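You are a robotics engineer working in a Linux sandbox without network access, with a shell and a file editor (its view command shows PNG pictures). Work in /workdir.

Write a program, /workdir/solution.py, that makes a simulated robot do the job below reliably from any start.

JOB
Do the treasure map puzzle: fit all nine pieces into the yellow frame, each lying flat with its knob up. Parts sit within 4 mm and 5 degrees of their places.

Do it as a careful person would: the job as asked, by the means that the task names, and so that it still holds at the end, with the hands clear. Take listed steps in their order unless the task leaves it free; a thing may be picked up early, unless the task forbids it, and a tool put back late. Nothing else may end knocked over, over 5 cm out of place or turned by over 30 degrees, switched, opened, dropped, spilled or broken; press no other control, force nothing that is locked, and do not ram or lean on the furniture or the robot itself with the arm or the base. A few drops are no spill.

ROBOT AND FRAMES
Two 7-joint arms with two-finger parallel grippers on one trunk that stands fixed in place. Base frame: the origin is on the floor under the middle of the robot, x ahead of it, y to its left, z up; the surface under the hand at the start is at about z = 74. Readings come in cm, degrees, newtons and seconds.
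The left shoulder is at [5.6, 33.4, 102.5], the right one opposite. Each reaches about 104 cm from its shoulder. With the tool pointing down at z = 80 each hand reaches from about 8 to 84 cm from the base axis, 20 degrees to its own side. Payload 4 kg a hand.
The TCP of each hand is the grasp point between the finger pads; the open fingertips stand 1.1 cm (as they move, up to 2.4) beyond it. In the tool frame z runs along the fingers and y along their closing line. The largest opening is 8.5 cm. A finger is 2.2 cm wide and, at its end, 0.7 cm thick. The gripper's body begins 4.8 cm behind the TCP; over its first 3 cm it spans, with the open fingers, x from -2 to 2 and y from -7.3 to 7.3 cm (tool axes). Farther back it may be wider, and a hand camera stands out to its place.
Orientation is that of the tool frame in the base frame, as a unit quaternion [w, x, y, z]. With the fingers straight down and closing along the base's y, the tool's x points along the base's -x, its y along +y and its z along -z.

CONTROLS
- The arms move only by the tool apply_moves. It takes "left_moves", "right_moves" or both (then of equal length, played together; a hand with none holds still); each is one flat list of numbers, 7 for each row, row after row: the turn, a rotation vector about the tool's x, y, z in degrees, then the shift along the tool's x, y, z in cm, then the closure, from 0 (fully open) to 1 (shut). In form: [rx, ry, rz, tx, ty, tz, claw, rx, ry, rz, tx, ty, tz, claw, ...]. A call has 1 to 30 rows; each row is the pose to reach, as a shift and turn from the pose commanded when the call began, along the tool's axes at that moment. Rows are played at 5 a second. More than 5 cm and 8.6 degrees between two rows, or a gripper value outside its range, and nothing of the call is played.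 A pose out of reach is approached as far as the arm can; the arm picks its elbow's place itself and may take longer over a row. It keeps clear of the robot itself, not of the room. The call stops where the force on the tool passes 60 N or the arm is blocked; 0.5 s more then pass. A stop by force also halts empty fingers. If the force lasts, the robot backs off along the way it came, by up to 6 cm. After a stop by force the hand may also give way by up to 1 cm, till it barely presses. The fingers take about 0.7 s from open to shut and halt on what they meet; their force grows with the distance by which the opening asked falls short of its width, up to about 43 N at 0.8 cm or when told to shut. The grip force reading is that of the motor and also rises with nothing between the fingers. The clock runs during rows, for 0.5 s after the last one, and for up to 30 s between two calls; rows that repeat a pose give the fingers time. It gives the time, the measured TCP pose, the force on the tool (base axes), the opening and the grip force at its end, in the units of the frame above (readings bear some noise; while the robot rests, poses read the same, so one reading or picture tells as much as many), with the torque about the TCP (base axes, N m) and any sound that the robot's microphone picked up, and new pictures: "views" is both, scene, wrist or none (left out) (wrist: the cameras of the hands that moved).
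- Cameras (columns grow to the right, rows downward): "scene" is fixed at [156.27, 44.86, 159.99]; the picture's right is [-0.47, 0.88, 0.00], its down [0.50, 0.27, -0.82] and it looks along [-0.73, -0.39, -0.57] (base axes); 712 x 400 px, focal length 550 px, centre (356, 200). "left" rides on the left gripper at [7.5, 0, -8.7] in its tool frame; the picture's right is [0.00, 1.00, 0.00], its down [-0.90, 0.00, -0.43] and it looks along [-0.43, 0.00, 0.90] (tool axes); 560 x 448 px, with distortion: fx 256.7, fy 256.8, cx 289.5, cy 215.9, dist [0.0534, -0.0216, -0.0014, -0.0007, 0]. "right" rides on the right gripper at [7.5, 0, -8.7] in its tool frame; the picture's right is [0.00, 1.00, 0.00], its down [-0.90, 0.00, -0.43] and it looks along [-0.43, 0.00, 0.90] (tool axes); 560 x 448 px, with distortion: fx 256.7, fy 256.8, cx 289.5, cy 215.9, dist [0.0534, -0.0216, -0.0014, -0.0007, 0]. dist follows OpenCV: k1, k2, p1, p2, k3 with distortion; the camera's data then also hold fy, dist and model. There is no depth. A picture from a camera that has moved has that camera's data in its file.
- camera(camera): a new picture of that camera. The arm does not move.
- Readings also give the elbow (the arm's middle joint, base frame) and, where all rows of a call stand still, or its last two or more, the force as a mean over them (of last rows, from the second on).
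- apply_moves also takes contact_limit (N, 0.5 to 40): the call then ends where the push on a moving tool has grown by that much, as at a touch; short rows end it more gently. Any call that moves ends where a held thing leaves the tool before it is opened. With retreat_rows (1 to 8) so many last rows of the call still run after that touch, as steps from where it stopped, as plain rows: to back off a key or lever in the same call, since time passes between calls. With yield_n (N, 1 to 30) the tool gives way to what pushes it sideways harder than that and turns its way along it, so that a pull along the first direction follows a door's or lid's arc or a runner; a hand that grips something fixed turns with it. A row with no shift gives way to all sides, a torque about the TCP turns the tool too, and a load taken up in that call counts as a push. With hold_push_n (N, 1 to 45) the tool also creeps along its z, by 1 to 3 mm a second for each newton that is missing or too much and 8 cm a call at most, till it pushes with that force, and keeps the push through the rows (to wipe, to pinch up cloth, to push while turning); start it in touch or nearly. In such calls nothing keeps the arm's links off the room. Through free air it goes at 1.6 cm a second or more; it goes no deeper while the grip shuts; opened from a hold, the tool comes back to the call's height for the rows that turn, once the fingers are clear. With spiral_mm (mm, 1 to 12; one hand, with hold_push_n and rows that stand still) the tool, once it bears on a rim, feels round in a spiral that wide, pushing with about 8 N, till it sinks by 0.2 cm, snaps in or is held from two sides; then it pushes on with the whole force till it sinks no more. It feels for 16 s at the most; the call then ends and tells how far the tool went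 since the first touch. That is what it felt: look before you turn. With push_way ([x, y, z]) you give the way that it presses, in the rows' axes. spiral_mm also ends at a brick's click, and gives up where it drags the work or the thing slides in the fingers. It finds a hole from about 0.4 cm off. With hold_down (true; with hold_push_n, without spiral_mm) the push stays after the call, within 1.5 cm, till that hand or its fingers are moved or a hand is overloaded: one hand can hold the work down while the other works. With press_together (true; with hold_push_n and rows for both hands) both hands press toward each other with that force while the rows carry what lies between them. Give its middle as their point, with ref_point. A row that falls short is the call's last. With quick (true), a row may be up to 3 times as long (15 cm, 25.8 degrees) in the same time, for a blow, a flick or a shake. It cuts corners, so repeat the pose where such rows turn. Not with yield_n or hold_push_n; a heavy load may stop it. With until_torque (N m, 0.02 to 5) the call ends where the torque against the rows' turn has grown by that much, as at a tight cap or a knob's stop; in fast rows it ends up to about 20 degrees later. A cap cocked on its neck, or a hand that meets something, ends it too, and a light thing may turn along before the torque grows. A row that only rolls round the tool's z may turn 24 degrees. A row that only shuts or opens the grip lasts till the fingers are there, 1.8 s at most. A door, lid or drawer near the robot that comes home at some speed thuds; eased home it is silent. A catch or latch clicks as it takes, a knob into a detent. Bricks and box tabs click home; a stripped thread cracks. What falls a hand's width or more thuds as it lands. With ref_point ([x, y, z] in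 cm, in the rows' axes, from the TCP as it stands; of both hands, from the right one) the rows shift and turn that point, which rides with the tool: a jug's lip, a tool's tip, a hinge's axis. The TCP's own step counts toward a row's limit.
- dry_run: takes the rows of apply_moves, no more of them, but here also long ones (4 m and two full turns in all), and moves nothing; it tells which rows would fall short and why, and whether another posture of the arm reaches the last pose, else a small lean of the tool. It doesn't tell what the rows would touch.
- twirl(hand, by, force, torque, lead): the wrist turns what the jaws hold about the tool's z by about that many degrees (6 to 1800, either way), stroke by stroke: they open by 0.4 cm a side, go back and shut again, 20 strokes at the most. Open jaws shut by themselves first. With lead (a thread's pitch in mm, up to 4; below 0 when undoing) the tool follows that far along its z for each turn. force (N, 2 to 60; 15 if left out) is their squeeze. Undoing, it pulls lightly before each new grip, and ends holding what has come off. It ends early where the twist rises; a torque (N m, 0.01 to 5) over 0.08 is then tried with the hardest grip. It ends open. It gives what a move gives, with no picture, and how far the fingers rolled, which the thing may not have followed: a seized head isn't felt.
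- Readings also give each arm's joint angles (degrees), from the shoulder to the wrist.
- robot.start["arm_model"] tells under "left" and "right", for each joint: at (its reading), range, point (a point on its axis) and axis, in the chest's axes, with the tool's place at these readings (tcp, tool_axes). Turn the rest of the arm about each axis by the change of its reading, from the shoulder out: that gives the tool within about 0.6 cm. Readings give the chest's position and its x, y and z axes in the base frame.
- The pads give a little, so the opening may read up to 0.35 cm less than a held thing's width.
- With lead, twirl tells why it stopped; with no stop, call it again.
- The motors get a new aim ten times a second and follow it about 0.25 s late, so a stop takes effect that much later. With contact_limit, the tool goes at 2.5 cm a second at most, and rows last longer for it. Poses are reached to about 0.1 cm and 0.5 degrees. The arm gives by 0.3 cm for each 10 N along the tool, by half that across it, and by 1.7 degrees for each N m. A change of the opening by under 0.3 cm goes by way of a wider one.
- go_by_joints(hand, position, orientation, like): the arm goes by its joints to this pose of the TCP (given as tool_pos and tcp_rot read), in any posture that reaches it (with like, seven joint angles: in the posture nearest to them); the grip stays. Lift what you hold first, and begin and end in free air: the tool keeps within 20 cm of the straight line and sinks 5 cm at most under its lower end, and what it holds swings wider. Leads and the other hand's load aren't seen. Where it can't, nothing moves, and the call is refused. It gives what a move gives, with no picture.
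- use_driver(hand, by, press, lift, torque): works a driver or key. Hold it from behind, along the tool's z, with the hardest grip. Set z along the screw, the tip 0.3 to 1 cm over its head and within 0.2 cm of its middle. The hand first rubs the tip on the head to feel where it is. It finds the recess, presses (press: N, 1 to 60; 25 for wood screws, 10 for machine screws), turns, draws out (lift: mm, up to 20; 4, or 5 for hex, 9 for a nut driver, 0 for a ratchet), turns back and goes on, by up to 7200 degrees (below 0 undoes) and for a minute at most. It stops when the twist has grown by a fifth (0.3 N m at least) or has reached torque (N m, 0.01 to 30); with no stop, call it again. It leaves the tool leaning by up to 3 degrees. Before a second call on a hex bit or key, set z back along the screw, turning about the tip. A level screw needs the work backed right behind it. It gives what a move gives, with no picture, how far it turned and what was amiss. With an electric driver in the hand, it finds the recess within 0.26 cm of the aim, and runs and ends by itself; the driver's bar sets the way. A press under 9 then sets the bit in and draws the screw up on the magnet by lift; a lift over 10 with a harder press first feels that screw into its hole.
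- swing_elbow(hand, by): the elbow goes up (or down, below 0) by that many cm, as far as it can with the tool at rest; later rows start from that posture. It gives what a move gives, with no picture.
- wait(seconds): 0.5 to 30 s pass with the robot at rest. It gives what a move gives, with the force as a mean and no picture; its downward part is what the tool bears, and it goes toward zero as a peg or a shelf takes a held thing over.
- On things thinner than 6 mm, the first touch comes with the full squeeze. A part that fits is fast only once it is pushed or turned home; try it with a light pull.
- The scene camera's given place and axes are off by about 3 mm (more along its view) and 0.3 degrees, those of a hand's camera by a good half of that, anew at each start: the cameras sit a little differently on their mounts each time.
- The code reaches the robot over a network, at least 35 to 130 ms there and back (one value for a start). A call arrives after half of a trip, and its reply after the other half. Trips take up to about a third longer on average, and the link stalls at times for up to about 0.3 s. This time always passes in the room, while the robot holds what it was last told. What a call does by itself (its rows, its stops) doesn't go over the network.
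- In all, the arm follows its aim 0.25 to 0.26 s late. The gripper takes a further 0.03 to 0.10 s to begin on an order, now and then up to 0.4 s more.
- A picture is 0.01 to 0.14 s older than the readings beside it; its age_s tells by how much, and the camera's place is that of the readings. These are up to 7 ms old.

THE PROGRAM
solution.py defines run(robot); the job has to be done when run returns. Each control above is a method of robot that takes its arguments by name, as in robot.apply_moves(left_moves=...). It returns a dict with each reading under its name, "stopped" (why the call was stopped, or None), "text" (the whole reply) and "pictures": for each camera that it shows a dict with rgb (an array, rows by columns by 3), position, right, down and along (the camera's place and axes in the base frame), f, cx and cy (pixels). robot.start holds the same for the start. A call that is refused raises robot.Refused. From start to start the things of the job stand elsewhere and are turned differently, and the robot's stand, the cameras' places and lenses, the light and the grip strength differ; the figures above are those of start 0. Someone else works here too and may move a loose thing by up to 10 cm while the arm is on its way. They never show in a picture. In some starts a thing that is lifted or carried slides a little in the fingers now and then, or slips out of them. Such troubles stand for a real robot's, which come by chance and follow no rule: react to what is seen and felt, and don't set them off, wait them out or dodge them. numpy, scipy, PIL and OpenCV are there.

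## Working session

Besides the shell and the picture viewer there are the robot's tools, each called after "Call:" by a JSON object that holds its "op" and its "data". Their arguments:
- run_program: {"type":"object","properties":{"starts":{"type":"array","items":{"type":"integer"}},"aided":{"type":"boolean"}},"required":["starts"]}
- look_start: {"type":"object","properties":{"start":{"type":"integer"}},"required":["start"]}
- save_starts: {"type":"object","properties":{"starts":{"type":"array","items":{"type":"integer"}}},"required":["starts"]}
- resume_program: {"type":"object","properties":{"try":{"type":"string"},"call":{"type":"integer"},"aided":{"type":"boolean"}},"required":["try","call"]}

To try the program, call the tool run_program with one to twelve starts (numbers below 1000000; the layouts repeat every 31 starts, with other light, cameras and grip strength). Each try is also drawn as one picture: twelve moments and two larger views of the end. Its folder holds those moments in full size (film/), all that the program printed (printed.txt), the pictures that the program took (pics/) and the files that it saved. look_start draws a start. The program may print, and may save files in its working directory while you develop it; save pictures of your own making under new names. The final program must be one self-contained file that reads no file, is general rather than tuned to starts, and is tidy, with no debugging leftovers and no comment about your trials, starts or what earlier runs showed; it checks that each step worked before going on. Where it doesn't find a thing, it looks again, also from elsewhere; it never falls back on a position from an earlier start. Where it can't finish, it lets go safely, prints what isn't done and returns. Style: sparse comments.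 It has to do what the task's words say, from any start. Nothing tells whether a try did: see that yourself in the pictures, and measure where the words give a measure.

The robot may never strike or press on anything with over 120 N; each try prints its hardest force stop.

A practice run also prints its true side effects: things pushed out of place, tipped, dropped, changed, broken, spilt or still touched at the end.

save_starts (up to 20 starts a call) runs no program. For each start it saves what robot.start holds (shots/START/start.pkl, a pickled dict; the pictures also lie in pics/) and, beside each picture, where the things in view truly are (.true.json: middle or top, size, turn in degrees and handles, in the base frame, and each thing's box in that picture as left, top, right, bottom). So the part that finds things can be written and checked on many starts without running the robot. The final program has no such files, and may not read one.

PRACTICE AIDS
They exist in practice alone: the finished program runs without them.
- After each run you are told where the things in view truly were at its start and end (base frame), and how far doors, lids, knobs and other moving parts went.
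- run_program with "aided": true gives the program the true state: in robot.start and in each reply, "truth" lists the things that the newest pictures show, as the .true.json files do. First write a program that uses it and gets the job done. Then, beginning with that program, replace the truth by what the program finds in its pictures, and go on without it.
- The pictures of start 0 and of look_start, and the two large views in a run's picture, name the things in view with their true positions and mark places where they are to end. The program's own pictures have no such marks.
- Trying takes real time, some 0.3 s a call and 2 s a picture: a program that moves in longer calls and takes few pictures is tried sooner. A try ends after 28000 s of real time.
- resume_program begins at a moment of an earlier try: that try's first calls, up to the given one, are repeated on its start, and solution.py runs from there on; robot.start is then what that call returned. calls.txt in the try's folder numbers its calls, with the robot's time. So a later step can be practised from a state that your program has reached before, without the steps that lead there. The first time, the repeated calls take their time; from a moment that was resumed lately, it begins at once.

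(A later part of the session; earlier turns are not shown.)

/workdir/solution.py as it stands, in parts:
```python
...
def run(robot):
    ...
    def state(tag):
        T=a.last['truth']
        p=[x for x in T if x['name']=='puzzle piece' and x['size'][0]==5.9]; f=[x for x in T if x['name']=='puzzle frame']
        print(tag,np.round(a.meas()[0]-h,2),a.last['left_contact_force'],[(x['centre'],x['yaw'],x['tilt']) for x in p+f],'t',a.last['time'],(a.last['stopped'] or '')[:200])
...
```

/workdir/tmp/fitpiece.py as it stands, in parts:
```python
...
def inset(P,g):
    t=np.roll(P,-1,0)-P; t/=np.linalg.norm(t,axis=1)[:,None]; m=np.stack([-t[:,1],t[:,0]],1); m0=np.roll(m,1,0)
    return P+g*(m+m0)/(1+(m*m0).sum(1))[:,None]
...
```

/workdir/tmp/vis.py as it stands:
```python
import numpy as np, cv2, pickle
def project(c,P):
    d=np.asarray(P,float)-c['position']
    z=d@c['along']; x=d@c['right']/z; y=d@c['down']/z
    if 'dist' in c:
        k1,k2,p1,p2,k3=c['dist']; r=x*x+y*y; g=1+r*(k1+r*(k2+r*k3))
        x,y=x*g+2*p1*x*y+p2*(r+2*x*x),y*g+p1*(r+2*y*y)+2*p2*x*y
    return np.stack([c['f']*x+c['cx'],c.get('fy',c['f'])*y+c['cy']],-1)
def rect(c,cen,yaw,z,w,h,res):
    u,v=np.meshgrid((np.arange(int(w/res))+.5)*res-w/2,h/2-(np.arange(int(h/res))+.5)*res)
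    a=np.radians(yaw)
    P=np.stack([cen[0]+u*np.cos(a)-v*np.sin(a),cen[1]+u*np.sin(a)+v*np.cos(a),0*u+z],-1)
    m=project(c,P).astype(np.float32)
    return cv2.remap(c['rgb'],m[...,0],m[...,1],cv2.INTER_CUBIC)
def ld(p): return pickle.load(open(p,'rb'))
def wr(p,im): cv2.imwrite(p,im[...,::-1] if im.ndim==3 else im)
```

```bash
mkdir -p /workdir/src; cd /workdir; cat > src/a_geom.py <<'E'
"""Fits the nine knobbed pieces of the treasure map puzzle into the yellow frame.

Lengths are in cm, angles in degrees, poses are 4x4 matrices in the base frame.
"""
from collections import namedtuple
from functools import lru_cache
from itertools import product

import cv2
import numpy as np
from scipy.ndimage import gaussian_filter1d, maximum_filter
from scipy.spatial.transform import Rotation

# The puzzle's cut in the frame's axes: the corners of the 3 x 3 cells, and how far along each
# side its tab sits (the sign tells whether it bulges to the right or left, 0 is a plain side).
CORNERS = np.array([
    [(-9.35, -7.08), (-3.42, -7.08), (3.02, -7.08), (9.35, -7.08)],
    [(-9.35, -2.31), (-3.03, -2.16), (2.74, -2.68), (9.35, -2.43)],
    [(-9.35, 2.41), (-2.94, 2.14), (2.87, 1.98), (9.35, 2.17)],
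    [(-9.35, 7.08), (-3.10, 7.08), (2.70, 7.08), (9.35, 7.08)]])
TABS_ALONG_X = [[-0.504, -0.550, 0], [0.488, -0.523, 0.487], [-0.465, 0.542, -0.438], [0, 0, 0.502]]
TABS_ALONG_Y = [[0, 0.545, -0.570, -0.486], [0, -0.457, 0.502, 0], [0.469, 0.476, -0.525, 0]]
HALF_TAB = [(0.43, 0), (0.36, 0.26), (0.58, 0.56), (0.48, 0.92), (0, 1.10)]
HALF_BUMP = [(0.68, 0), (0.42, 0.42), (0, 0.60)]
FRAME_HALF = np.array([10.9, 8.6])
PLAY = 0.07
THICKNESS, KNOB_HEIGHT, KNOB_RADIUS = 0.6, 1.9, 0.6
TABLE, TRAY_FLOOR, FRAME_FLOOR, FRAME_TOP = 74.0, 0.8, 0.75, 1.35
CELLS = list(product(range(3), range(3)))
UP = np.array([0.0, 0.0, 1.0])


class Setback(Exception):
    """A step did not work; the job may still go on."""


def turn(vector):
    return Rotation.from_rotvec(vector, degrees=True).as_matrix()


def turn_vector(matrix):
    return Rotation.from_matrix(matrix).as_rotvec(degrees=True)


def pose(position, axes=np.eye(3)):
    T = np.eye(4)
    T[:3, :3], T[:3, 3] = axes, position
    return T


def nudge(T, change):
    """Shifts a pose by change[:3] and turns it about its own origin by change[3:]."""
    return pose(T[:3, 3] + change[:3], turn(change[3:]) @ T[:3, :3])


def raised(T, height):
    return pose(T[:3, 3] + height * UP, T[:3, :3])


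def transform(T, points):
    return points @ T[:3, :3].T + T[:3, 3]


def heading(T):
    return np.degrees(np.arctan2(-T[0, 1], T[1, 1]))


def slant(T):
    return np.degrees(np.arccos(min(1.0, abs(T[2, 2]))))


def wrap(angle):
    return (angle + 180) % 360 - 180


def unit(vectors):
    return vectors / np.linalg.norm(vectors, axis=-1, keepdims=True)


def apart(A, B):
    return np.linalg.norm(A[:2, 3] - B[:2, 3])


def at_height(points, z):
    return np.concatenate([points, np.full(points.shape[:-1] + (1,), z)], axis=-1)


def cut_line(a, b):
    """The cut from corner a to its neighbour b."""
    if a > b:
        return cut_line(b, a)[::-1]
    along_x = a[0] == b[0]
    tab = (TABS_ALONG_X if along_x else TABS_ALONG_Y)[a[0]][a[1]]
    start, end = CORNERS[a], CORNERS[b]
    if not tab:
        return np.array([start, end])
    half = np.array(HALF_BUMP if a[0 if along_x else 1] in (0, 3) else HALF_TAB)
    profile = np.vstack([half * (-1, 1), half[-2::-1]])
    t = unit(end - start)
    axes = np.array([t, np.sign(tab) * np.array([t[1], -t[0]])])
    return np.vstack([start, start + abs(tab) * (end - start) + profile @ axes, end])


def ring(corners, inset):
    """The closed outline through these corners, counterclockwise, drawn in by inset."""
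    points = np.vstack([cut_line(a, b)[:-1] for a, b in zip(corners, corners[1:] + corners[:1])])
    inward = unit(np.roll(points, -1, axis=0) - points) @ np.array([[0, 1], [-1, 0]])
    before = np.roll(inward, 1, axis=0)
    points = points + inset * (inward + before) / (1 + (inward * before).sum(1))[:, None]
    return np.vstack([points, points[:1]])


def edge_points(line, z, spacing, printed=False):
    """Rows of (point, normal to the line's right, whether it is a printed line)."""
    rows = []
    for a, b in zip(line, line[1:]):
        length, t = np.linalg.norm(b - a), unit(b - a)
        count = max(1, round(length / spacing))
        for along in 0.06 + (np.arange(count) + 0.5) / count * (length - 0.12):
            rows.append([*(a + along * t), z, t[1], -t[0], 0, printed])
    return np.array(rows)


class Piece:
    """Its origin is the foot of the knob, which stands on the centroid."""

    def __init__(self, cell):
        j, i = self.cell = cell
        outline = ring([(j, i), (j, i + 1), (j + 1, i + 1), (j + 1, i)], PLAY)
        moments = cv2.moments(outline.astype(np.float32))
        knob = np.array([moments['m10'], moments['m01']]) / moments['m00']
        self.home = pose([*knob, FRAME_FLOOR + THICKNESS - FRAME_TOP])
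        self.outline = outline - knob
        self.face = [self.outline]
        self.edges = edge_points(self.outline, 0, 0.14)
        self.has_knob, self.grain, self.turn_step = True, 0.15, 4

    @staticmethod
    def colour(rgb):
        """How much a pixel looks like the map's sea or grass."""
        cool = rgb[..., 1:].max(-1)
        return np.clip(((cool - rgb[..., 0]) / (cool + 10) - 0.15) / 0.2, 0, 1)


class Frame:
    """Its origin is its middle, level with its top; the lines of covered cells are left out."""

    def __init__(self, covered=()):
        border = ([(0, i) for i in range(3)] + [(j, 3) for j in range(3)]
                  + [(3, i) for i in (3, 2, 1)] + [(j, 0) for j in (3, 2, 1)])
        opening = ring(border, -PLAY)[::-1]
        self.outline = FRAME_HALF * np.array([(1, 1), (-1, 1), (-1, -1), (1, -1), (1, 1)])
        self.face = [self.outline, opening]
        edges = [edge_points(line, 0, 0.25) for line in self.face]
        for j, i in CELLS:
            for other, end in (((j - 1, i), (j, i + 1)), ((j, i - 1), (j + 1, i))):
                if min(other) >= 0 and other not in covered and (j, i) not in covered:
                    edges.append(edge_points(cut_line((j, i), end), FRAME_FLOOR - FRAME_TOP, 0.25, True))
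        self.edges = np.vstack(edges)
        self.has_knob, self.grain, self.turn_step = False, 0.3, 3

    @staticmethod
    def colour(rgb):
        """How yellow a pixel is."""
        return np.clip(((rgb[..., :2].min(-1) - rgb[..., 2]) / (rgb[..., 0] + 10) - 0.25) / 0.15, 0, 1)


PIECES = [Piece(cell) for cell in CELLS]
EMPTY_FRAME = Frame()

E
cat > src/b_vision.py <<'E'

Trace = namedtuple('Trace', 'points pixels across found seen')
Match = namedtuple('Match', 'shape pose quality seen')


def fingertip(opening):
    """How far the fingertips stand beyond the TCP."""
    return np.sqrt(5.7 ** 2 - (opening / 2 - 0.55) ** 2) - 3.3


class View:
    """A picture with its camera; mount is the camera's true pose in its stated one."""

    def __init__(self, picture, mount=np.eye(4), opening=None):
        self.rgb = picture['rgb'].astype(np.float32)
        axes = np.column_stack([picture['right'], picture['down'], picture['along']])
        self.stated = pose(picture['position'], axes)
        self.camera = self.stated @ mount
        self.focal = np.array([picture['f'], picture.get('fy', picture['f'])])
        self.centre = np.array([picture['cx'], picture['cy']])
        self.distortion = picture.get('dist', np.zeros(5))
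        self.free = np.zeros(self.rgb.shape[:2], np.float32)
        self.free[4:-4, 4:-4] = 1
        if opening is not None:
            self.mask_gripper(opening)

    def mask_gripper(self, opening):
        tool = self.camera @ np.linalg.inv(CAMERA_IN_TOOL)
        inner, tip = opening / 2 - 0.08, fingertip(opening)
        slices = [(1.2, inner, inner + 0.9, tip + 0.1), (1.3, inner, inner + 1.7, tip - 2.0),
                  (1.5, inner - 0.2, inner + 2.2, tip - 3.7), (2.1, 0, 7.3, -4.8), (3.5, 0, 7.3, -6.0)]
        for side, pair in product((-1, 1), zip(slices, slices[1:])):
            corners = np.array([(sign * x, side * y, z) for x, *ys, z in pair for y in ys for sign in (-1, 1)])
            hull = cv2.convexHull(self.project(transform(tool, corners)).astype(np.int32))
            cv2.fillConvexPoly(self.free, hull, 0)

    def project(self, points, camera=None):
        camera = self.camera if camera is None else camera
        local = (points - camera[:3, 3]) @ camera[:3, :3]
        depth = np.maximum(local[..., 2], 0.01)
        x, y = np.clip(local[..., 0] / depth, -1.8, 1.8), np.clip(local[..., 1] / depth, -1.5, 1.5)
        k1, k2, p1, p2, k3 = self.distortion
        r = x * x + y * y
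        gain = 1 + np.minimum(r, 2.5) * (k1 + np.minimum(r, 2.5) * (k2 + np.minimum(r, 2.5) * k3))
        bent = np.stack([x * gain + 2 * p1 * x * y + p2 * (r + 2 * x * x),
                         y * gain + p1 * (r + 2 * y * y) + 2 * p2 * x * y], axis=-1)
        return bent * self.focal + self.centre

    @staticmethod
    def sample(image, pixels):
        return cv2.remap(image, pixels.astype(np.float32), None, cv2.INTER_LINEAR)

    def flatten(self, plane, radius, grain):
        """The picture as it lies in a square of the plane, and where that is in plain view."""
        ticks = np.arange(-round(radius / grain), round(radius / grain) + 1) * grain
        pixels = self.project(transform(plane, at_height(np.dstack(np.meshgrid(ticks, ticks)), 0)))
        return self.sample(cv2.GaussianBlur(self.rgb, (0, 0), 0.8), pixels), self.sample(self.free, pixels) > 0.99

    def trace(self, shape, T, reach):
        """Looks for each edge point of the shape within reach pixels of where T puts it."""
        points, normals, printed = shape.edges[:, :3], shape.edges[:, 3:6], shape.edges[:, 6] > 0
        pixels = self.project(transform(T, points))
        along = unit(self.project(transform(T, points + 0.05 * np.cross(UP, normals))) - pixels + 1e-9)
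        across = along @ np.array([[0, 1], [-1, 0]])
        steps = np.arange(-reach - 2, reach + 2.1, 0.25)
        lines = pixels[:, None] + across[:, None] * steps[:, None]
        seen = self.sample(self.free, lines[:, [len(steps) // 2 + k for k in (-8, 0, 8)]]).min(1) > 0.99
        if shape.has_knob:
            eye = transform(np.linalg.inv(T), self.camera[:3, 3])
            for height in np.linspace(0.3, KNOB_HEIGHT, 5):
                sight = points + (eye - points) * height / eye[2]
                seen &= np.hypot(sight[:, 0], sight[:, 1]) > KNOB_RADIUS + 0.15
        profile = sum(self.sample(self.rgb, lines + k * along[:, None]) for k in (-0.8, 0, 0.8)) / 3
        slope = gaussian_filter1d(profile, 2.5, axis=1, order=1) * 4
        # Beyond a top edge comes a dark side wall wherever the camera can see that wall.
        wall = ((self.project(transform(T, points - THICKNESS * UP)) - pixels) * across).sum(1) > 1
        strength = np.linalg.norm(slope, axis=2) * np.where(slope.sum(2) < 0, 1, 0.6 * ~wall[:, None])
        strength[printed] = gaussian_filter1d(profile[printed].sum(2), 4, axis=1, order=2) * 16
        peak = (strength >= np.roll(strength, 1, 1)) & (strength > np.roll(strength, -1, 1))
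        merit = strength * peak * (abs(steps) <= reach) * np.exp(-(steps / reach) ** 2)
        best, rows = merit.argmax(1), np.arange(len(points))
        found = seen & (merit[rows, best] > 0) & (strength[rows, best] > 0.03 * profile.max((1, 2)) + 1)
        return Trace(points[found], lines[rows, best][found], across[found], found, seen)

    def misfit(self, trace, T, camera=None):
        return ((self.project(transform(T, trace.points), camera) - trace.pixels) * trace.across).sum(1)

    def fit(self, shape, start, leeway, reaches=(5, 3, 2)):
        """Lays the shape's edges on the picture's; leeway is how far start may be off."""
        change = np.zeros(6)
        for reach in reaches:
            trace = self.trace(shape, nudge(start, change), reach)
            change = solve(lambda c: self.misfit(trace, nudge(start, c)), change, leeway, reach / 4)
        T = nudge(start, change)
        agreement = np.exp(-0.5 * (self.misfit(trace, T) / 0.6) ** 2).sum()
        return Match(shape, T, agreement / max(trace.seen.sum(), 30), trace.seen.mean())

    def scan(self, shapes, plane, radius, yaws=None, count=3):
        """Rough poses of the shapes lying in the plane within radius of its origin, best first."""
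        grain = shapes[0].grain
        margin = max(stamp_radius(shape) for shape in shapes) * grain
        rgb, free = self.flatten(plane, radius + margin, grain)
        shade = np.log(rgb + 20)
        gx, gy = cv2.Sobel(shade, -1, 1, 0), cv2.Sobel(shade, -1, 0, 1)
        edge = np.dstack([(gx * gx - gy * gy).sum(2), (2 * gx * gy).sum(2)])
        edge /= np.linalg.norm(edge, axis=2, keepdims=True) + 0.4
        field = np.dstack([edge, shapes[0].colour(rgb)]) * cv2.erode(free.astype(np.float32), None)[..., None]
        hits = []
        for shape in shapes:
            angles = np.arange(0, 360, shape.turn_step) if yaws is None else yaws
            scores = np.array([cv2.matchTemplate(field, stamp(shape, int(a) % 360), cv2.TM_CCORR) for a in angles])
            for _ in range(count):
                a, row, column = np.unravel_index(scores.argmax(), scores.shape)
                xy = (np.array([column, row]) - scores.shape[1] // 2) * grain
                hits.append(Match(shape, plane @ pose([*xy, 0], turn(angles[a] * UP)), scores[a, row, column], 1))
                scores[abs(wrap(angles - angles[a])) < 25, max(0, row - 8):row + 9, max(0, column - 8):column + 9] = -1
        return sorted(hits, key=lambda hit: -hit.quality)


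def stamp_radius(shape):
    return int(np.linalg.norm(shape.outline, axis=1).max() / shape.grain) + 2


@lru_cache(maxsize=None)
def stamp(shape, yaw):
    """A shape turned by yaw, as edge directions and face, for matching against a flattened picture."""
    middle, axes = stamp_radius(shape), turn(yaw * UP)[:2, :2]
    image = np.zeros((2 * middle + 1, 2 * middle + 1, 3), np.float32)
    edges = shape.edges[shape.edges[:, 6] == 0]
    columns, rows = np.round(edges[:, :2] @ axes.T / shape.grain + middle).astype(int).T
    nx, ny = axes @ edges[:, 3:5].T
    np.add.at(image, (rows, columns), np.column_stack([nx * nx - ny * ny, 2 * nx * ny, 0 * nx]) / len(edges))
    face = np.zeros(image.shape[:2], np.float32)
    cv2.fillPoly(face, [np.round(line @ axes.T / shape.grain + middle).astype(np.int32) for line in shape.face], 1)
    image[..., 2] = 0.3 * face / face.sum()
    return image


def solve(misfit, change, leeway, tolerance):
    """Least squares that shrugs off outliers and keeps the change small against leeway."""
    prior = np.diag(1 / np.square(np.maximum(leeway, 1e-4)))
    residual = misfit(change)
    slopes = np.column_stack([(misfit(change + step) - residual) / 0.01 for step in np.eye(len(change)) * 0.01])
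    delta = np.zeros(len(change))
    for _ in range(8):
        weights = 1 / (1 + ((residual + slopes @ delta) / tolerance) ** 2) ** 2
        weighted = slopes.T * weights
        delta = -np.linalg.solve(weighted @ slopes + prior, weighted @ residual + prior @ change)
    return change + delta


CAMERA_IN_TOOL = pose([7.5, 0, -8.7], turn([0, -25.5, 0]) @ turn([0, 0, 90]))
E
cat > tmp/t1.py <<'E'
import sys; sys.path.insert(0,'/workdir/tmp')
from vis import ld,wr
exec(open('/workdir/src/a_geom.py').read()+open('/workdir/src/b_vision.py').read())
np.set_printoptions(precision=3,suppress=True,linewidth=200)
def getview(path,mounts={}):
    r=ld(path); side=[s for s in r['pictures'] if s!='scene'][0]
    return View(r['pictures'][side],mounts.get(side,np.eye(4)),r[side+'_grip_width']),r,side
def overlay(v,items,scale=1):
    im=v.rgb.copy(); im[v.free==0]=im[v.free==0]*.6+(70,0,70); im=cv2.resize(im,None,fx=scale,fy=scale,interpolation=cv2.INTER_CUBIC).clip(0,255).astype(np.uint8)
    for sh,T in items:
        for p in v.project(transform(T,sh.edges[:,:3])):
            x,y=np.round((p+.5)*scale-.5).astype(int)
            if 0<=y<im.shape[0] and 0<=x<im.shape[1]: im[y,x]=(255,0,0)
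    return im
if __name__=='__main__':
    print(CAMERA_IN_TOOL)
    print([stamp_radius(p) for p in PIECES],[len(p.edges) for p in PIECES],len(EMPTY_FRAME.edges))
    M={'right':nudge(np.eye(4),np.array([.12,.13,.54,-.19,.14,-.05]))}
    F=pose([54.7,-13.49,75.35],turn(-89.15*UP))
    ims=[overlay(getview('runs/006_start14/'+n+'.pkl',M)[0],[(EMPTY_FRAME,F)]) for n in ('cal_right0','p0_2hover','p3_4after','cal_left0','p7_2hover','p8_4after')]
    wr('tmp/a.jpg',np.vstack([np.hstack(ims[:3]),np.hstack(ims[3:])]))
E
python3 tmp/t1.py
```

```text
[[ 0.    -0.903 -0.431  7.5  ]
 [ 1.     0.     0.     0.   ]
 [ 0.    -0.431  0.903 -8.7  ]
 [ 0.     0.     0.     1.   ]]
[28, 28, 29, 27, 28, 29, 28, 27, 30] [188, 201, 188, 200, 206, 205, 191, 197, 196] 935
```

View /workdir/tmp/a.jpg

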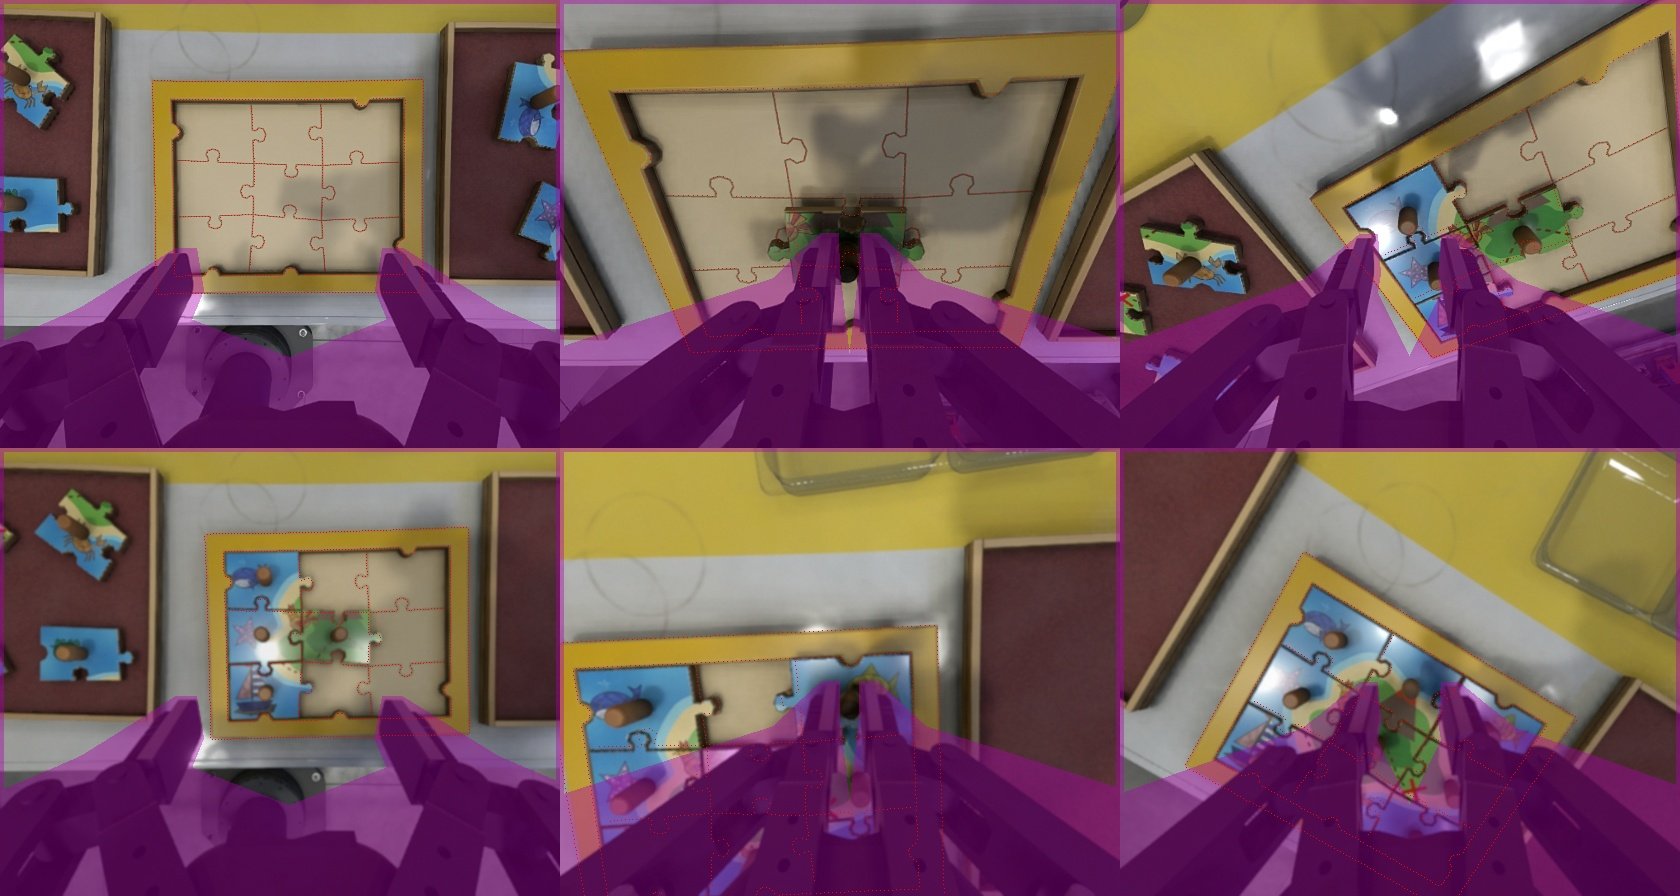

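```bash
cd /workdir; python3 - <<'E'
import re
s=open('src/b_vision.py').read()
old=s[s.index("        slices = ["):s.index("        for side, pair")]
new='''        slices = [(1.1, inner, inner + 0.8, tip + 0.05), (1.1, inner, inner + 1.4, tip - 2.0),
                  (1.2, inner, inner + 1.7, tip - 3.7), (1.4, inner - 0.2, inner + 2.0, tip - 4.4),
                  (1.4, inner / 2, 4.9 + inner / 2, -4.6), (2.4, 0, 7.3, -7.0)]
'''
s=s.replace(old,new); open('src/b_vision.py','w').write(s)
E
cat > tmp/t2.py <<'E'
from t1 import *
import glob
def calib(paths,F,covered=(),mount=np.eye(4)):
    views=[getview(p)[0] for p in paths]; sh=Frame(covered)
    x=np.zeros(12); lee=np.array([.5,.5,.5,.5,.5,.5, 1,1,.3,0,0,3])
    for reach in (9,6,3,2,2):
        for v in views: v.camera=v.stated@nudge(np.eye(4),x[:6])
        tr=[v.trace(sh,nudge(F,x[6:]),reach) for v in views]
        f=lambda c:np.concatenate([v.misfit(t,nudge(F,c[6:]),v.stated@nudge(np.eye(4),c[:6])) for v,t in zip(views,tr)])
        x=solve(f,x,lee,reach/4)
    for v in views: v.camera=v.stated@nudge(np.eye(4),x[:6])
    print(x[:6],nudge(F,x[6:])[:3,3],heading(nudge(F,x[6:])),np.median(abs(f(x))),[round(v.fit(sh,nudge(F,x[6:]),np.zeros(6),(2,)).quality,2) for v in views])
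    return nudge(np.eye(4),x[:6]),nudge(F,x[6:]),views,tr
if __name__=='__main__':
    F=pose([54.7,-13.49,75.35],turn(-89.15*UP))
    Mr,_,_,_=calib([f'runs/006_start14/cal_right{j}.pkl' for j in range(3)],F)
    Ml,_,_,_=calib([f'runs/006_start14/cal_left{j}.pkl' for j in range(3)],F,[(0,0),(1,0),(2,0),(1,1)])
    M,F2,views,tr=calib([f'runs/005_start14/v{j:02d}.pkl' for j in range(12)],F)
    pickle=__import__('pickle'); pickle.dump({'right':M,'left':Ml},open('tmp/m14.pkl','wb'))
    # residual model per edge group: offset + height
    E=EMPTY_FRAME.edges; groups={}
    P=E[:,:2]; outer=(abs(P[:,0])>10.8)|(abs(P[:,1])>8.5); pr=E[:,6]>0
    bump=~outer&~pr&(abs(P[:,0])<9.38)&(abs(P[:,1])<7.1)
    groups={'outer x':outer&(abs(P[:,0])>10.8),'outer y':outer&(abs(P[:,1])>8.5),'inner x':~outer&~pr&~bump&(abs(P[:,0])>9.38),'inner y':~outer&~pr&~bump&(abs(P[:,1])>7.1),'printed':pr}
    for k,c in enumerate([(-9.1,4.6),(6.04,6.9),(9.1,-4.8),(-6.36,-6.9),(.12,-6.9)]): groups['bump%d'%k]=bump&(np.linalg.norm(P-c,axis=1)<1)
    for name,g in groups.items():
        A=[];b=[]
        for v,t in zip(views,tr):
            r=v.misfit(t,F2); sel=g[t.found]; N=E[t.found,3:6]
            col=lambda d:(v.misfit(t._replace(points=t.points+.01*d),F2)-r)/.01
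            cols=[col(N),col(UP)] if 'bump' not in name else [col(N),col(np.array([1,0,0])),col(np.array([0,1,0]))]
            A.append(np.column_stack(cols)[sel]); b.append(r[sel])
        A=np.vstack(A); b=np.concatenate(b)
        x=solve(lambda c:A@c+b,np.zeros(A.shape[1]),np.ones(A.shape[1]),.5)
        print(name,len(b),x,np.median(abs(b)),np.median(abs(A@x+b)))
    ims=[overlay(getview('runs/006_start14/'+n+'.pkl',{'right':M,'left':Ml})[0],[])[200:] for n in ('cal_right0','p0_2hover','p3_4after','cal_left0','p7_2hover','p8_4after')]
    wr('tmp/a.jpg',np.vstack([np.hstack(ims[:3]),np.hstack(ims[3:])]))
E
PYTHONPATH=tmp python3 tmp/t2.py
```

```text
Traceback (most recent call last):
  File "/workdir/tmp/t2.py", line 1, in <module>
    from t1 import *
  File "/workdir/tmp/t1.py", line 2, in <module>
    from vis import ld,wr
  File "/workdir/tmp/vis.py", line 1, in <module>
    import numpy as np, cv2, pickle
ModuleNotFoundError: No module named 'cv2'
```

View /workdir/tmp/a.jpg

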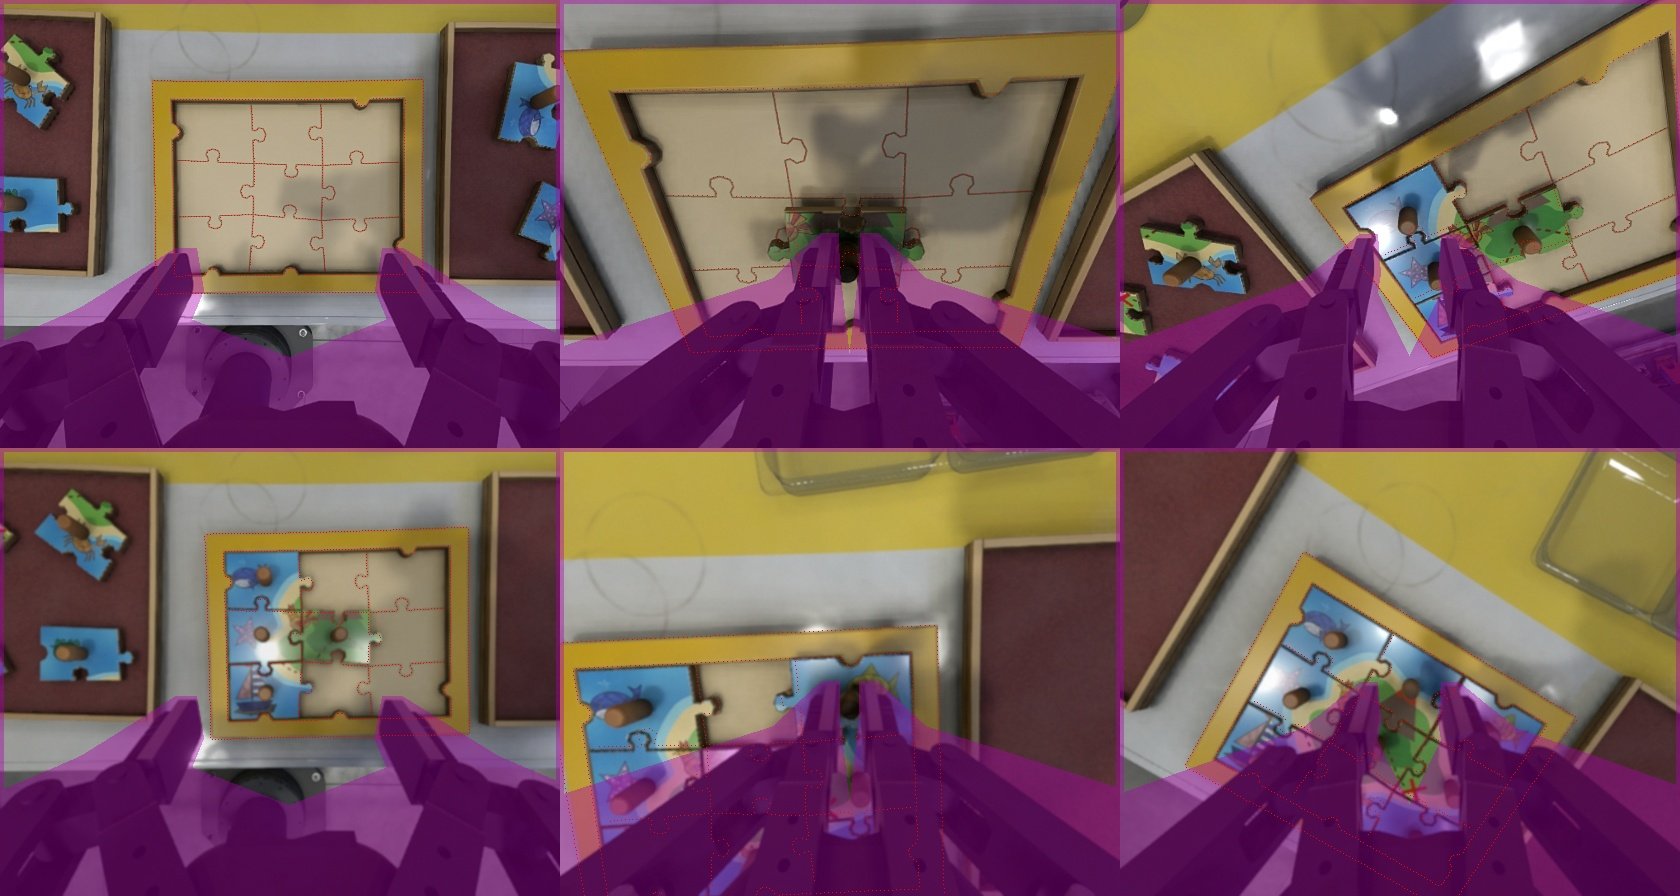

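```bash
cd /workdir; python3 tmp/t2.py
```

```text
[ 0.086  0.152  0.524 -0.088  0.228 -0.313] [ 54.715 -13.442  75.303] -88.85491604826375 0.247930917771153 [np.float64(0.88), np.float64(0.89), np.float64(0.87)]
[-0.072  0.12  -0.344 -0.207  0.178  0.083] [ 54.533 -13.586  75.506] -89.17770685690952 0.261033382509263 [np.float64(0.78), np.float64(0.77), np.float64(0.8)]
[ 0.164  0.164  0.447 -0.11   0.029 -0.02 ] [ 54.7   -13.473  75.415] -89.17445499530325 0.25514275681705395 [np.float64(0.8), np.float64(0.82), np.float64(0.82), np.float64(0.84), np.float64(0.85), np.float64(0.83), np.float64(0.8), np.float64(0.77), np.float64(0.68), np.float64(0.58), np.float64(0.69), np.float64(0.65)]
outer x 1325 [-0.061  0.087] 0.49337993252194695 0.3516776780848878
outer y 1467 [-0.001  0.013] 0.25091540921175154 0.26829540863560064
inner x 1148 [0.052 0.064] 0.5042881468733451 0.39549237696493394
inner y 1286 [ 0.001 -0.061] 0.2673129181859818 0.20365571584146813
printed 4013 [0.006 0.045] 0.24732221385381425 0.2078453824931071
bump0 82 [ 0.046 -0.021  0.033] 0.5067871982341807 0.2317584501704114
bump1 76 [ 0.03  -0.046  0.015] 0.5046272520665656 0.24597107316560637
bump2 80 [ 0.045  0.024 -0.004] 0.5063576979208544 0.35673725713214877
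bump3 80 [0.003 0.04  0.032] 0.5193443506459534 0.23821370573878214
bump4 96 [ 0.022 -0.027  0.017] 0.5091155796150404 0.18308336857167462
```

View /workdir/tmp/a.jpg

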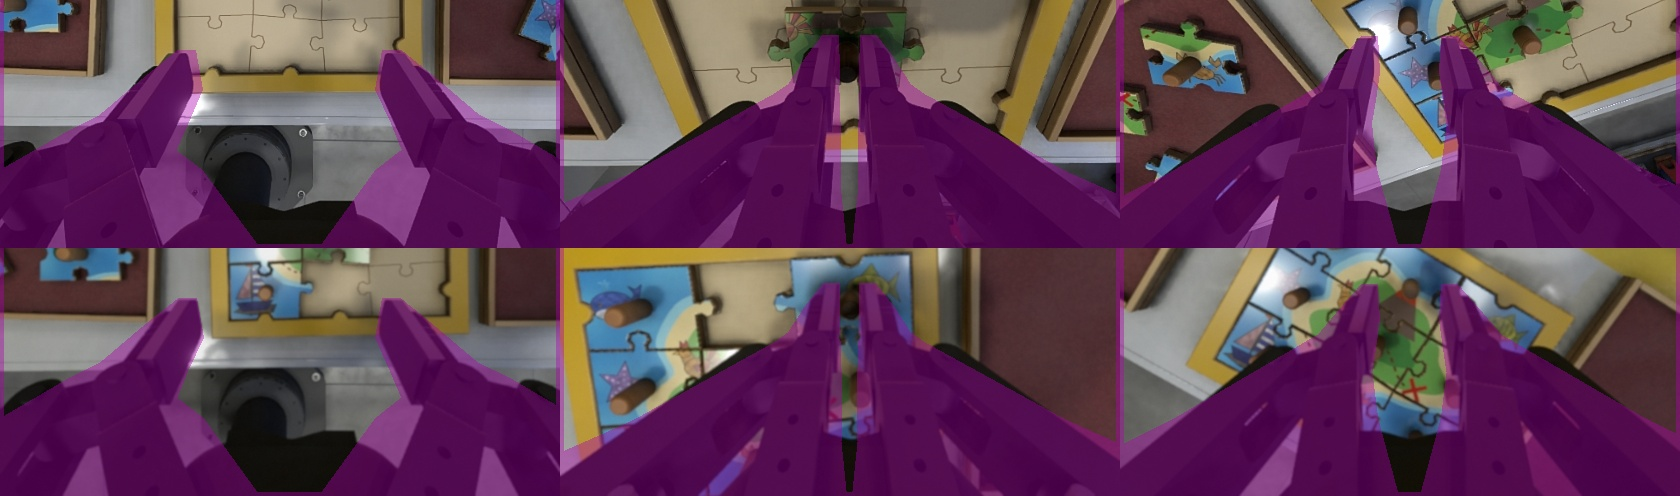

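```bash
cd /workdir; python3 - <<'E'
s=open('src/b_vision.py').read()
old=s[s.index("        slices = ["):s.index("        for side, pair")]
new='''        slices = [(1.1, inner, inner + 0.8, tip + 0.05), (1.1, inner, inner + 1.5, tip - 2.0),
                  (1.2, inner, inner + 1.7, tip - 3.7), (1.4, inner - 0.2, inner + 3.8, tip - 4.4),
                  (1.5, inner / 2, 5.3 + inner / 2, -4.6), (2.4, 0, 7.3, -4.8), (3.7, 0, 7.3, -7.5)]
'''
s=s.replace(old,new); open('src/b_vision.py','w').write(s)
s=open('src/a_geom.py').read()
s=s.replace("[(0.68, 0), (0.42, 0.42), (0, 0.60)]","[(0.71, 0), (0.44, 0.44), (0, 0.63)]").replace("74.0, 0.8, 0.75, 1.35","74.0, 0.8, 0.72, 1.4").replace("FRAME_FLOOR - FRAME_TOP, 0.25, True","-THICKNESS, 0.25, True")
open('src/a_geom.py','w').write(s)
s=open('tmp/t2.py').read()
s=s.replace("lee=np.array([.5,.5,.5,.5,.5,.5, 1,1,.3,0,0,3])","lee=np.array([.2,.2,.4,.2,.2,.2, 1,1,0,0,0,3])").replace('75.35','75.4')
open('tmp/t2.py','w').write(s)
E
python3 tmp/t2.py | head -3
cat > tmp/t3.py <<'E'
from t1 import *
import time
M=ld('tmp/m14.pkl')
SIZES=[(7.1,4.8),(6.4,5.6),(7.4,4.5),(6.3,6.6),(7.9,4.7),(6.5,6.7),(7.3,4.9),(5.9,6.0),(7.5,5.0)]
def truth(T):
    out={}
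    for t in T:
        if t['name']=='puzzle piece':
            k=SIZES.index(tuple(t['size'][:2])); o=PIECES[k].outline; mid=(o.max(0)+o.min(0))/2; R=turn(t['yaw']*UP)
            out[k]=(pose(np.array(t['centre'])-R@np.r_[mid,0]-[0,0,.62],R),t['tilt'])
    return out
def err(T,G): return '%5.2f %5.2f %5.2f y%5.1f s%4.1f'%(*(T[:3,3]-G[:3,3]),wrap(heading(T)-heading(G)),slant(T))
if __name__=='__main__':
    order=[4,0,3,6,1,2,5,8,7]
    for n,k in enumerate(order):
        v,r,side=getview(f'runs/006_start14/p{n}_0pre.pkl',M); G=truth(r['truth'])[k][0]
        t0=time.time(); hits=v.scan(PIECES,pose([*(G[:2,3]+[.3,-.2]),75.4]),1.2,count=2); t1=time.time()
        ms=[v.fit(h.shape,h.pose,np.array([.3,.3,.5,.5,.5,4])) for h in hits[:6]]
        print('pre',k,'%.1fs %.2fs'%(t1-t0,time.time()-t1),[(PIECES.index(h.shape),round(float(h.quality),2),round(float(m.quality),2)) for h,m in zip(hits,ms)],err(max(ms,key=lambda m:m.quality).pose,G))
    for st in ('1lift','2hover','3seat','4after'):
        for n,k in enumerate(order):
            v,r,side=getview(f'runs/006_start14/p{n}_{st}.pkl',M); G,tl=truth(r['truth'])[k]
            a=v.fit(PIECES[k],G,np.array([.2,.2,.05,.5,.5,2])); b=v.fit(PIECES[k],G,np.array([.3,.3,.4,5,5,3]))
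            f=v.fit(Frame([CELLS[j] for j in order[:n+1]]),pose([54.7,-13.48,75.4],turn(-89.15*UP)),np.array([.3,.3,0,0,0,1]))
            print(st,k,'tilt',tl,'q %.2f seen %.2f'%(a.quality,a.seen),err(a.pose,G),'| q %.2f'%b.quality,err(b.pose,G),'| frame q %.2f seen %.2f'%(f.quality,f.seen),f.pose[:2,3],'%.2f'%heading(f.pose))
E
python3 tmp/t3.py
```

```text
[ 0.11   0.17   0.431 -0.07   0.155 -0.134] [ 54.716 -13.44   75.4  ] -89.04592107681671 0.24732923300099527 [np.float64(0.87), np.float64(0.89), np.float64(0.87)]
[-0.064  0.131 -0.235 -0.147  0.148  0.013] [ 54.537 -13.574  75.4  ] -89.1140163617687 0.2656279853329374 [np.float64(0.76), np.float64(0.77), np.float64(0.79)]
[ 0.158  0.166  0.466 -0.094  0.046 -0.003] [ 54.699 -13.473  75.4  ] -89.19115002820482 0.25391071045225944 [np.float64(0.8), np.float64(0.81), np.float64(0.81), np.float64(0.84), np.float64(0.85), np.float64(0.83), np.float64(0.8), np.float64(0.78), np.float64(0.69), np.float64(0.59), np.float64(0.7), np.float64(0.66)]
pre 4 0.8s 0.03s [(4, 0.88, 0.73), (6, 0.68, 0.46), (7, 0.61, 0.41), (4, 0.6, 0.49), (6, 0.59, 0.42), (2, 0.58, 0.49)]  0.18  0.04  0.40 y -0.3 s 0.4
pre 0 0.7s 0.03s [(0, 0.93, 0.7), (6, 0.68, 0.44), (8, 0.67, 0.49), (6, 0.67, 0.48), (4, 0.63, 0.34), (2, 0.61, 0.42)]  0.04  0.10  0.22 y -0.1 s 0.0
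pre 3 0.7s 0.03s [(3, 0.82, 0.83), (5, 0.71, 0.53), (5, 0.65, 0.43), (3, 0.63, 0.32), (1, 0.62, 0.37), (1, 0.54, 0.52)] -0.01 -0.01  0.08 y  0.0 s 0.1
pre 6 0.7s 0.03s [(6, 1.09, 0.83), (8, 0.85, 0.61), (2, 0.81, 0.5), (8, 0.72, 0.49), (0, 0.72, 0.44), (0, 0.72, 0.44)] -0.00  0.01  0.06 y -0.3 s 0.1
pre 1 0.7s 0.03s [(1, 0.86, 0.86), (3, 0.66, 0.38), (5, 0.58, 0.38), (5, 0.57, 0.33), (7, 0.56, 0.37), (7, 0.53, 0.32)] -0.15 -0.02  0.26 y -0.4 s 0.2
pre 2 0.7s 0.03s [(2, 0.92, 0.89), (6, 0.79, 0.51), (0, 0.61, 0.48), (8, 0.57, 0.34), (4, 0.56, 0.33), (2, 0.56, 0.35)] -0.12 -0.01  0.02 y  0.1 s 0.2
pre 5 0.7s 0.03s [(5, 0.85, 0.86), (3, 0.61, 0.52), (6, 0.6, 0.44), (3, 0.6, 0.55), (2, 0.6, 0.47), (5, 0.58, 0.52)] -0.05 -0.04  0.24 y -0.2 s 0.2
pre 8 0.7s 0.03s [(8, 0.81, 0.83), (0, 0.62, 0.6), (1, 0.57, 0.29), (6, 0.55, 0.52), (6, 0.53, 0.65), (0, 0.53, 0.48)] -0.20 -0.06  0.17 y -0.1 s 0.2
pre 7 0.7s 0.03s [(7, 0.83, 0.87), (7, 0.71, 0.68), (6, 0.52, 0.5), (1, 0.51, 0.37), (1, 0.49, 0.31), (8, 0.48, 0.45)] -0.21 -0.03  0.26 y -0.0 s 0.0
1lift 4 tilt 1 q 0.52 seen 0.65  0.01 -0.02  0.01 y -1.6 s 0.1 | q 0.63  0.10 -0.04  0.22 y -0.6 s 3.7 | frame q 0.00 seen 0.00 [ 54.7  -13.48] -89.15
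1lift 0 tilt 0 q 0.56 seen 0.68 -0.08 -0.11  0.01 y -0.3 s 0.2 | q 0.60 -0.05  0.05  0.24 y -0.7 s 2.8 | frame q 0.00 seen 0.00 [ 54.7  -13.48] -89.15
1lift 3 tilt 0 q 0.72 seen 0.59 -0.08 -0.01 -0.01 y  0.1 s 0.1 | q 0.74 -0.09 -0.01 -0.06 y  0.1 s 2.0 | frame q 0.73 seen 0.39 [ 54.642 -13.383] -88.84
1lift 6 tilt 1 q 0.82 seen 0.64 -0.02 -0.05  0.00 y  0.2 s 0.3 | q 0.85 -0.02 -0.04  0.01 y  0.2 s 1.0 | frame q 0.72 seen 0.29 [ 54.65  -13.413] -89.19
1lift 1 tilt 0 q 0.48 seen 0.67 -0.04 -0.06  0.01 y -0.2 s 0.1 | q 0.57 -0.05 -0.10  0.06 y -1.0 s 3.0 | frame q 0.82 seen 0.21 [ 54.486 -13.633] -88.91
1lift 2 tilt 0 q 0.87 seen 0.57 -0.18 -0.00 -0.01 y  0.1 s 0.1 | q 0.87 -0.18  0.00 -0.01 y  0.1 s 0.7 | frame q 0.79 seen 0.12 [ 54.592 -13.686] -88.92
1lift 5 tilt 0 q 0.56 seen 0.51 -0.08 -0.05  0.02 y  1.6 s 0.1 | q 0.73 -0.13 -0.03  0.10 y -0.2 s 2.2 | frame q 0.00 seen 0.00 [ 54.7  -13.48] -89.15
1lift 8 tilt 1 q 0.72 seen 0.64 -0.16 -0.02  0.02 y -0.2 s 0.0 | q 0.72 -0.16 -0.01  0.06 y -0.3 s 1.4 | frame q 0.00 seen 0.00 [ 54.7  -13.48] -89.15
1lift 7 tilt 0 q 0.68 seen 0.56 -0.09 -0.08  0.01 y  0.2 s 0.1 | q 0.83 -0.12 -0.07  0.26 y  0.3 s 0.8 | frame q 0.00 seen 0.00 [ 54.7  -13.48] -89.15
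2hover 4 tilt 1 q 0.45 seen 0.65  0.00  0.07  0.02 y -1.5 s 0.1 | q 0.63  0.08  0.06  0.23 y  1.0 s 3.6 | frame q 0.62 seen 0.68 [ 54.669 -13.487] -89.25
2hover 0 tilt 0 q 0.63 seen 0.69 -0.02  0.03 -0.03 y -0.9 s 0.2 | q 0.66 -0.02  0.03 -0.05 y -0.7 s 1.3 | frame q 0.62 seen 0.48 [ 54.69  -13.499] -89.34
2hover 3 tilt 0 q 0.68 seen 0.59 -0.09 -0.01  0.02 y  0.4 s 0.0 | q 0.74 -0.13  0.02 -0.19 y -0.1 s 0.6 | frame q 0.78 seen 0.43 [ 54.65  -13.527] -89.05
2hover 6 tilt 0 q 0.70 seen 0.64 -0.10  0.11 -0.05 y  0.3 s 0.1 | q 0.71 -0.10  0.12 -0.11 y -0.1 s 0.9 | frame q 0.65 seen 0.43 [ 54.667 -13.568] -89.17
2hover 1 tilt 0 q 0.73 seen 0.63 -0.16 -0.00  0.01 y  0.1 s 0.0 | q 0.75 -0.15  0.00  0.06 y  0.1 s 0.5 | frame q 0.52 seen 0.62 [ 54.576 -13.516] -89.29
2hover 2 tilt 0 q 0.87 seen 0.56 -0.05  0.01 -0.01 y -0.0 s 0.1 | q 0.90 -0.05  0.01  0.03 y  0.1 s 2.4 | frame q 0.79 seen 0.34 [ 54.565 -13.531] -88.93
2hover 5 tilt 0 q 0.73 seen 0.54 -0.15  0.11  0.03 y -0.4 s 0.1 | q 0.77 -0.15  0.11  0.05 y -0.8 s 1.8 | frame q 0.70 seen 0.41 [ 54.54  -13.531] -89.20
2hover 8 tilt 0 q 0.65 seen 0.64 -0.16  0.00 -0.02 y  0.1 s 0.1 | q 0.78 -0.18  0.02 -0.13 y -0.1 s 5.0 | frame q 0.59 seen 0.41 [ 54.523 -13.456] -88.98
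2hover 7 tilt 0 q 0.72 seen 0.56 -0.15 -0.02 -0.02 y -1.1 s 0.0 | q 0.82 -0.15 -0.01 -0.14 y -1.1 s 1.2 | frame q 0.65 seen 0.53 [ 54.49  -13.492] -89.18
3seat 4 tilt 0 q 0.62 seen 0.65  0.05 -0.01  0.02 y  0.3 s 0.1 | q 0.70  0.10  0.01  0.22 y  1.1 s 3.2 | frame q 0.57 seen 0.63 [ 54.684 -13.471] -89.25
3seat 0 tilt 0 q 0.57 seen 0.70 -0.05  0.05 -0.00 y -0.2 s 0.1 | q 0.59 -0.06  0.05  0.01 y -0.7 s 2.0 | frame q 0.63 seen 0.45 [ 54.689 -13.514] -89.31
3seat 3 tilt 0 q 0.69 seen 0.59 -0.08  0.02 -0.02 y  0.3 s 0.0 | q 0.75 -0.11  0.03 -0.14 y  0.0 s 1.4 | frame q 0.75 seen 0.41 [ 54.663 -13.554] -89.07
3seat 6 tilt 0 q 0.74 seen 0.64 -0.13  0.11 -0.02 y  0.3 s 0.1 | q 0.71 -0.13  0.12 -0.09 y -0.0 s 1.3 | frame q 0.65 seen 0.41 [ 54.679 -13.568] -89.15
3seat 1 tilt 0 q 0.77 seen 0.63 -0.17  0.03  0.01 y -0.0 s 0.2 | q 0.79 -0.14  0.03  0.06 y  0.0 s 1.1 | frame q 0.43 seen 0.56 [ 54.607 -13.49 ] -89.69
3seat 2 tilt 4 q 0.76 seen 0.57 -0.09 -0.05  0.01 y -0.2 s 0.1 | q 0.80 -0.09 -0.05  0.03 y -0.2 s 3.5 | frame q 0.74 seen 0.33 [ 54.535 -13.504] -88.92
3seat 5 tilt 0 q 0.78 seen 0.55 -0.12  0.03  0.04 y -0.2 s 0.0 | q 0.80 -0.12  0.02  0.09 y -0.2 s 0.3 | frame q 0.69 seen 0.40 [ 54.545 -13.532] -89.26
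3seat 8 tilt 0 q 0.63 seen 0.64 -0.18  0.02 -0.02 y -0.1 s 0.1 | q 0.76 -0.20  0.04 -0.13 y -0.4 s 5.4 | frame q 0.66 seen 0.39 [ 54.531 -13.458] -88.89
3seat 7 tilt 1 q 0.80 seen 0.56 -0.14 -0.10  0.02 y -0.5 s 0.1 | q 0.87 -0.14 -0.09  0.07 y -0.5 s 3.5 | frame q 0.63 seen 0.52 [ 54.525 -13.472] -89.14
4after 4 tilt 0 q 0.65 seen 0.85 -0.05 -0.01  0.00 y -0.3 s 0.1 | q 0.74  0.01  0.01  0.16 y  1.1 s 3.6 | frame q 0.81 seen 0.76 [ 54.71  -13.514] -89.22
4after 0 tilt 0 q 0.71 seen 0.84 -0.04  0.10 -0.04 y -0.0 s 0.2 | q 0.77 -0.03  0.11  0.10 y  0.6 s 4.0 | frame q 0.71 seen 0.65 [ 54.677 -13.533] -89.02
4after 3 tilt 0 q 0.86 seen 0.69 -0.03  0.05 -0.01 y -0.7 s 0.1 | q 0.87 -0.03  0.05 -0.05 y -0.8 s 1.4 | frame q 0.81 seen 0.53 [ 54.651 -13.547] -89.03
4after 6 tilt 0 q 0.84 seen 0.86 -0.10  0.08 -0.02 y  0.1 s 0.2 | q 0.85 -0.10  0.09 -0.03 y  0.2 s 0.4 | frame q 0.69 seen 0.61 [ 54.67  -13.539] -89.19
4after 1 tilt 0 q 0.84 seen 0.80 -0.18  0.02  0.00 y  0.3 s 0.2 | q 0.85 -0.17  0.02  0.05 y  0.3 s 1.1 | frame q 0.70 seen 0.75 [ 54.535 -13.517] -89.16
4after 2 tilt 0 q 0.80 seen 0.74 -0.11 -0.03 -0.04 y -0.3 s 0.1 | q 0.85 -0.11 -0.03 -0.19 y -0.1 s 1.6 | frame q 0.84 seen 0.32 [ 54.543 -13.518] -89.14
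4after 5 tilt 0 q 0.85 seen 0.79 -0.13  0.03 -0.00 y -0.2 s 0.1 | q 0.85 -0.13  0.03  0.00 y -0.2 s 0.6 | frame q 0.75 seen 0.44 [ 54.518 -13.524] -89.14
4after 8 tilt 0 q 0.79 seen 0.69 -0.20  0.04 -0.01 y -0.3 s 0.0 | q 0.89 -0.21  0.01 -0.20 y -0.3 s 3.7 | frame q 0.68 seen 0.47 [ 54.527 -13.471] -88.94
4after 7 tilt 0 q 0.84 seen 0.80 -0.16 -0.02  0.01 y -0.0 s 0.0 | q 0.85 -0.16 -0.02  0.01 y  0.0 s 1.3 | frame q 0.64 seen 0.53 [ 54.496 -13.453] -89.13
```

```bash
cd /workdir; cat > tmp/t4.py <<'E'
from t3 import *
def zoom(v,sh,T,S=5,half=(72,56),reach=3):
    c=np.round(v.project(T[:3,3])).astype(int); x0,y0=c-half
    im=cv2.getRectSubPix(v.rgb.astype(np.uint8),(2*half[0]+1,2*half[1]+1),(float(c[0]),float(c[1]))).astype(float)
    im=cv2.resize(im*min(2,220/np.percentile(im,98)),None,fx=S,fy=S,interpolation=cv2.INTER_CUBIC).clip(0,255).astype(np.uint8)
    t=v.trace(sh,T,reach)
    f=lambda p:tuple(np.round((p-(x0,y0)+.5)*S-.5).astype(int))
    for p in v.project(transform(T,sh.edges[t.seen,:3])): cv2.circle(im,f(p),1,(255,0,0),-1)
    for p in t.pixels: cv2.circle(im,f(p),1,(255,255,0),-1)
    return im
if __name__=='__main__':
    out=[]
    for nm,k in (('p0_2hover',4),('p0_0pre',4),('p7_2hover',8),('p7_4after',8)):
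        v,r,side=getview(f'runs/006_start14/{nm}.pkl',M); G=truth(r['truth'])[k][0]
        a=v.fit(PIECES[k],G,np.array([.2,.2,.05,.5,.5,2])); out.append(zoom(v,PIECES[k],a.pose))
    wr('tmp/a.png',np.vstack([np.hstack(out[:2]),np.hstack(out[2:])]))
E
python3 tmp/t4.py
```

```text
(no output)
```

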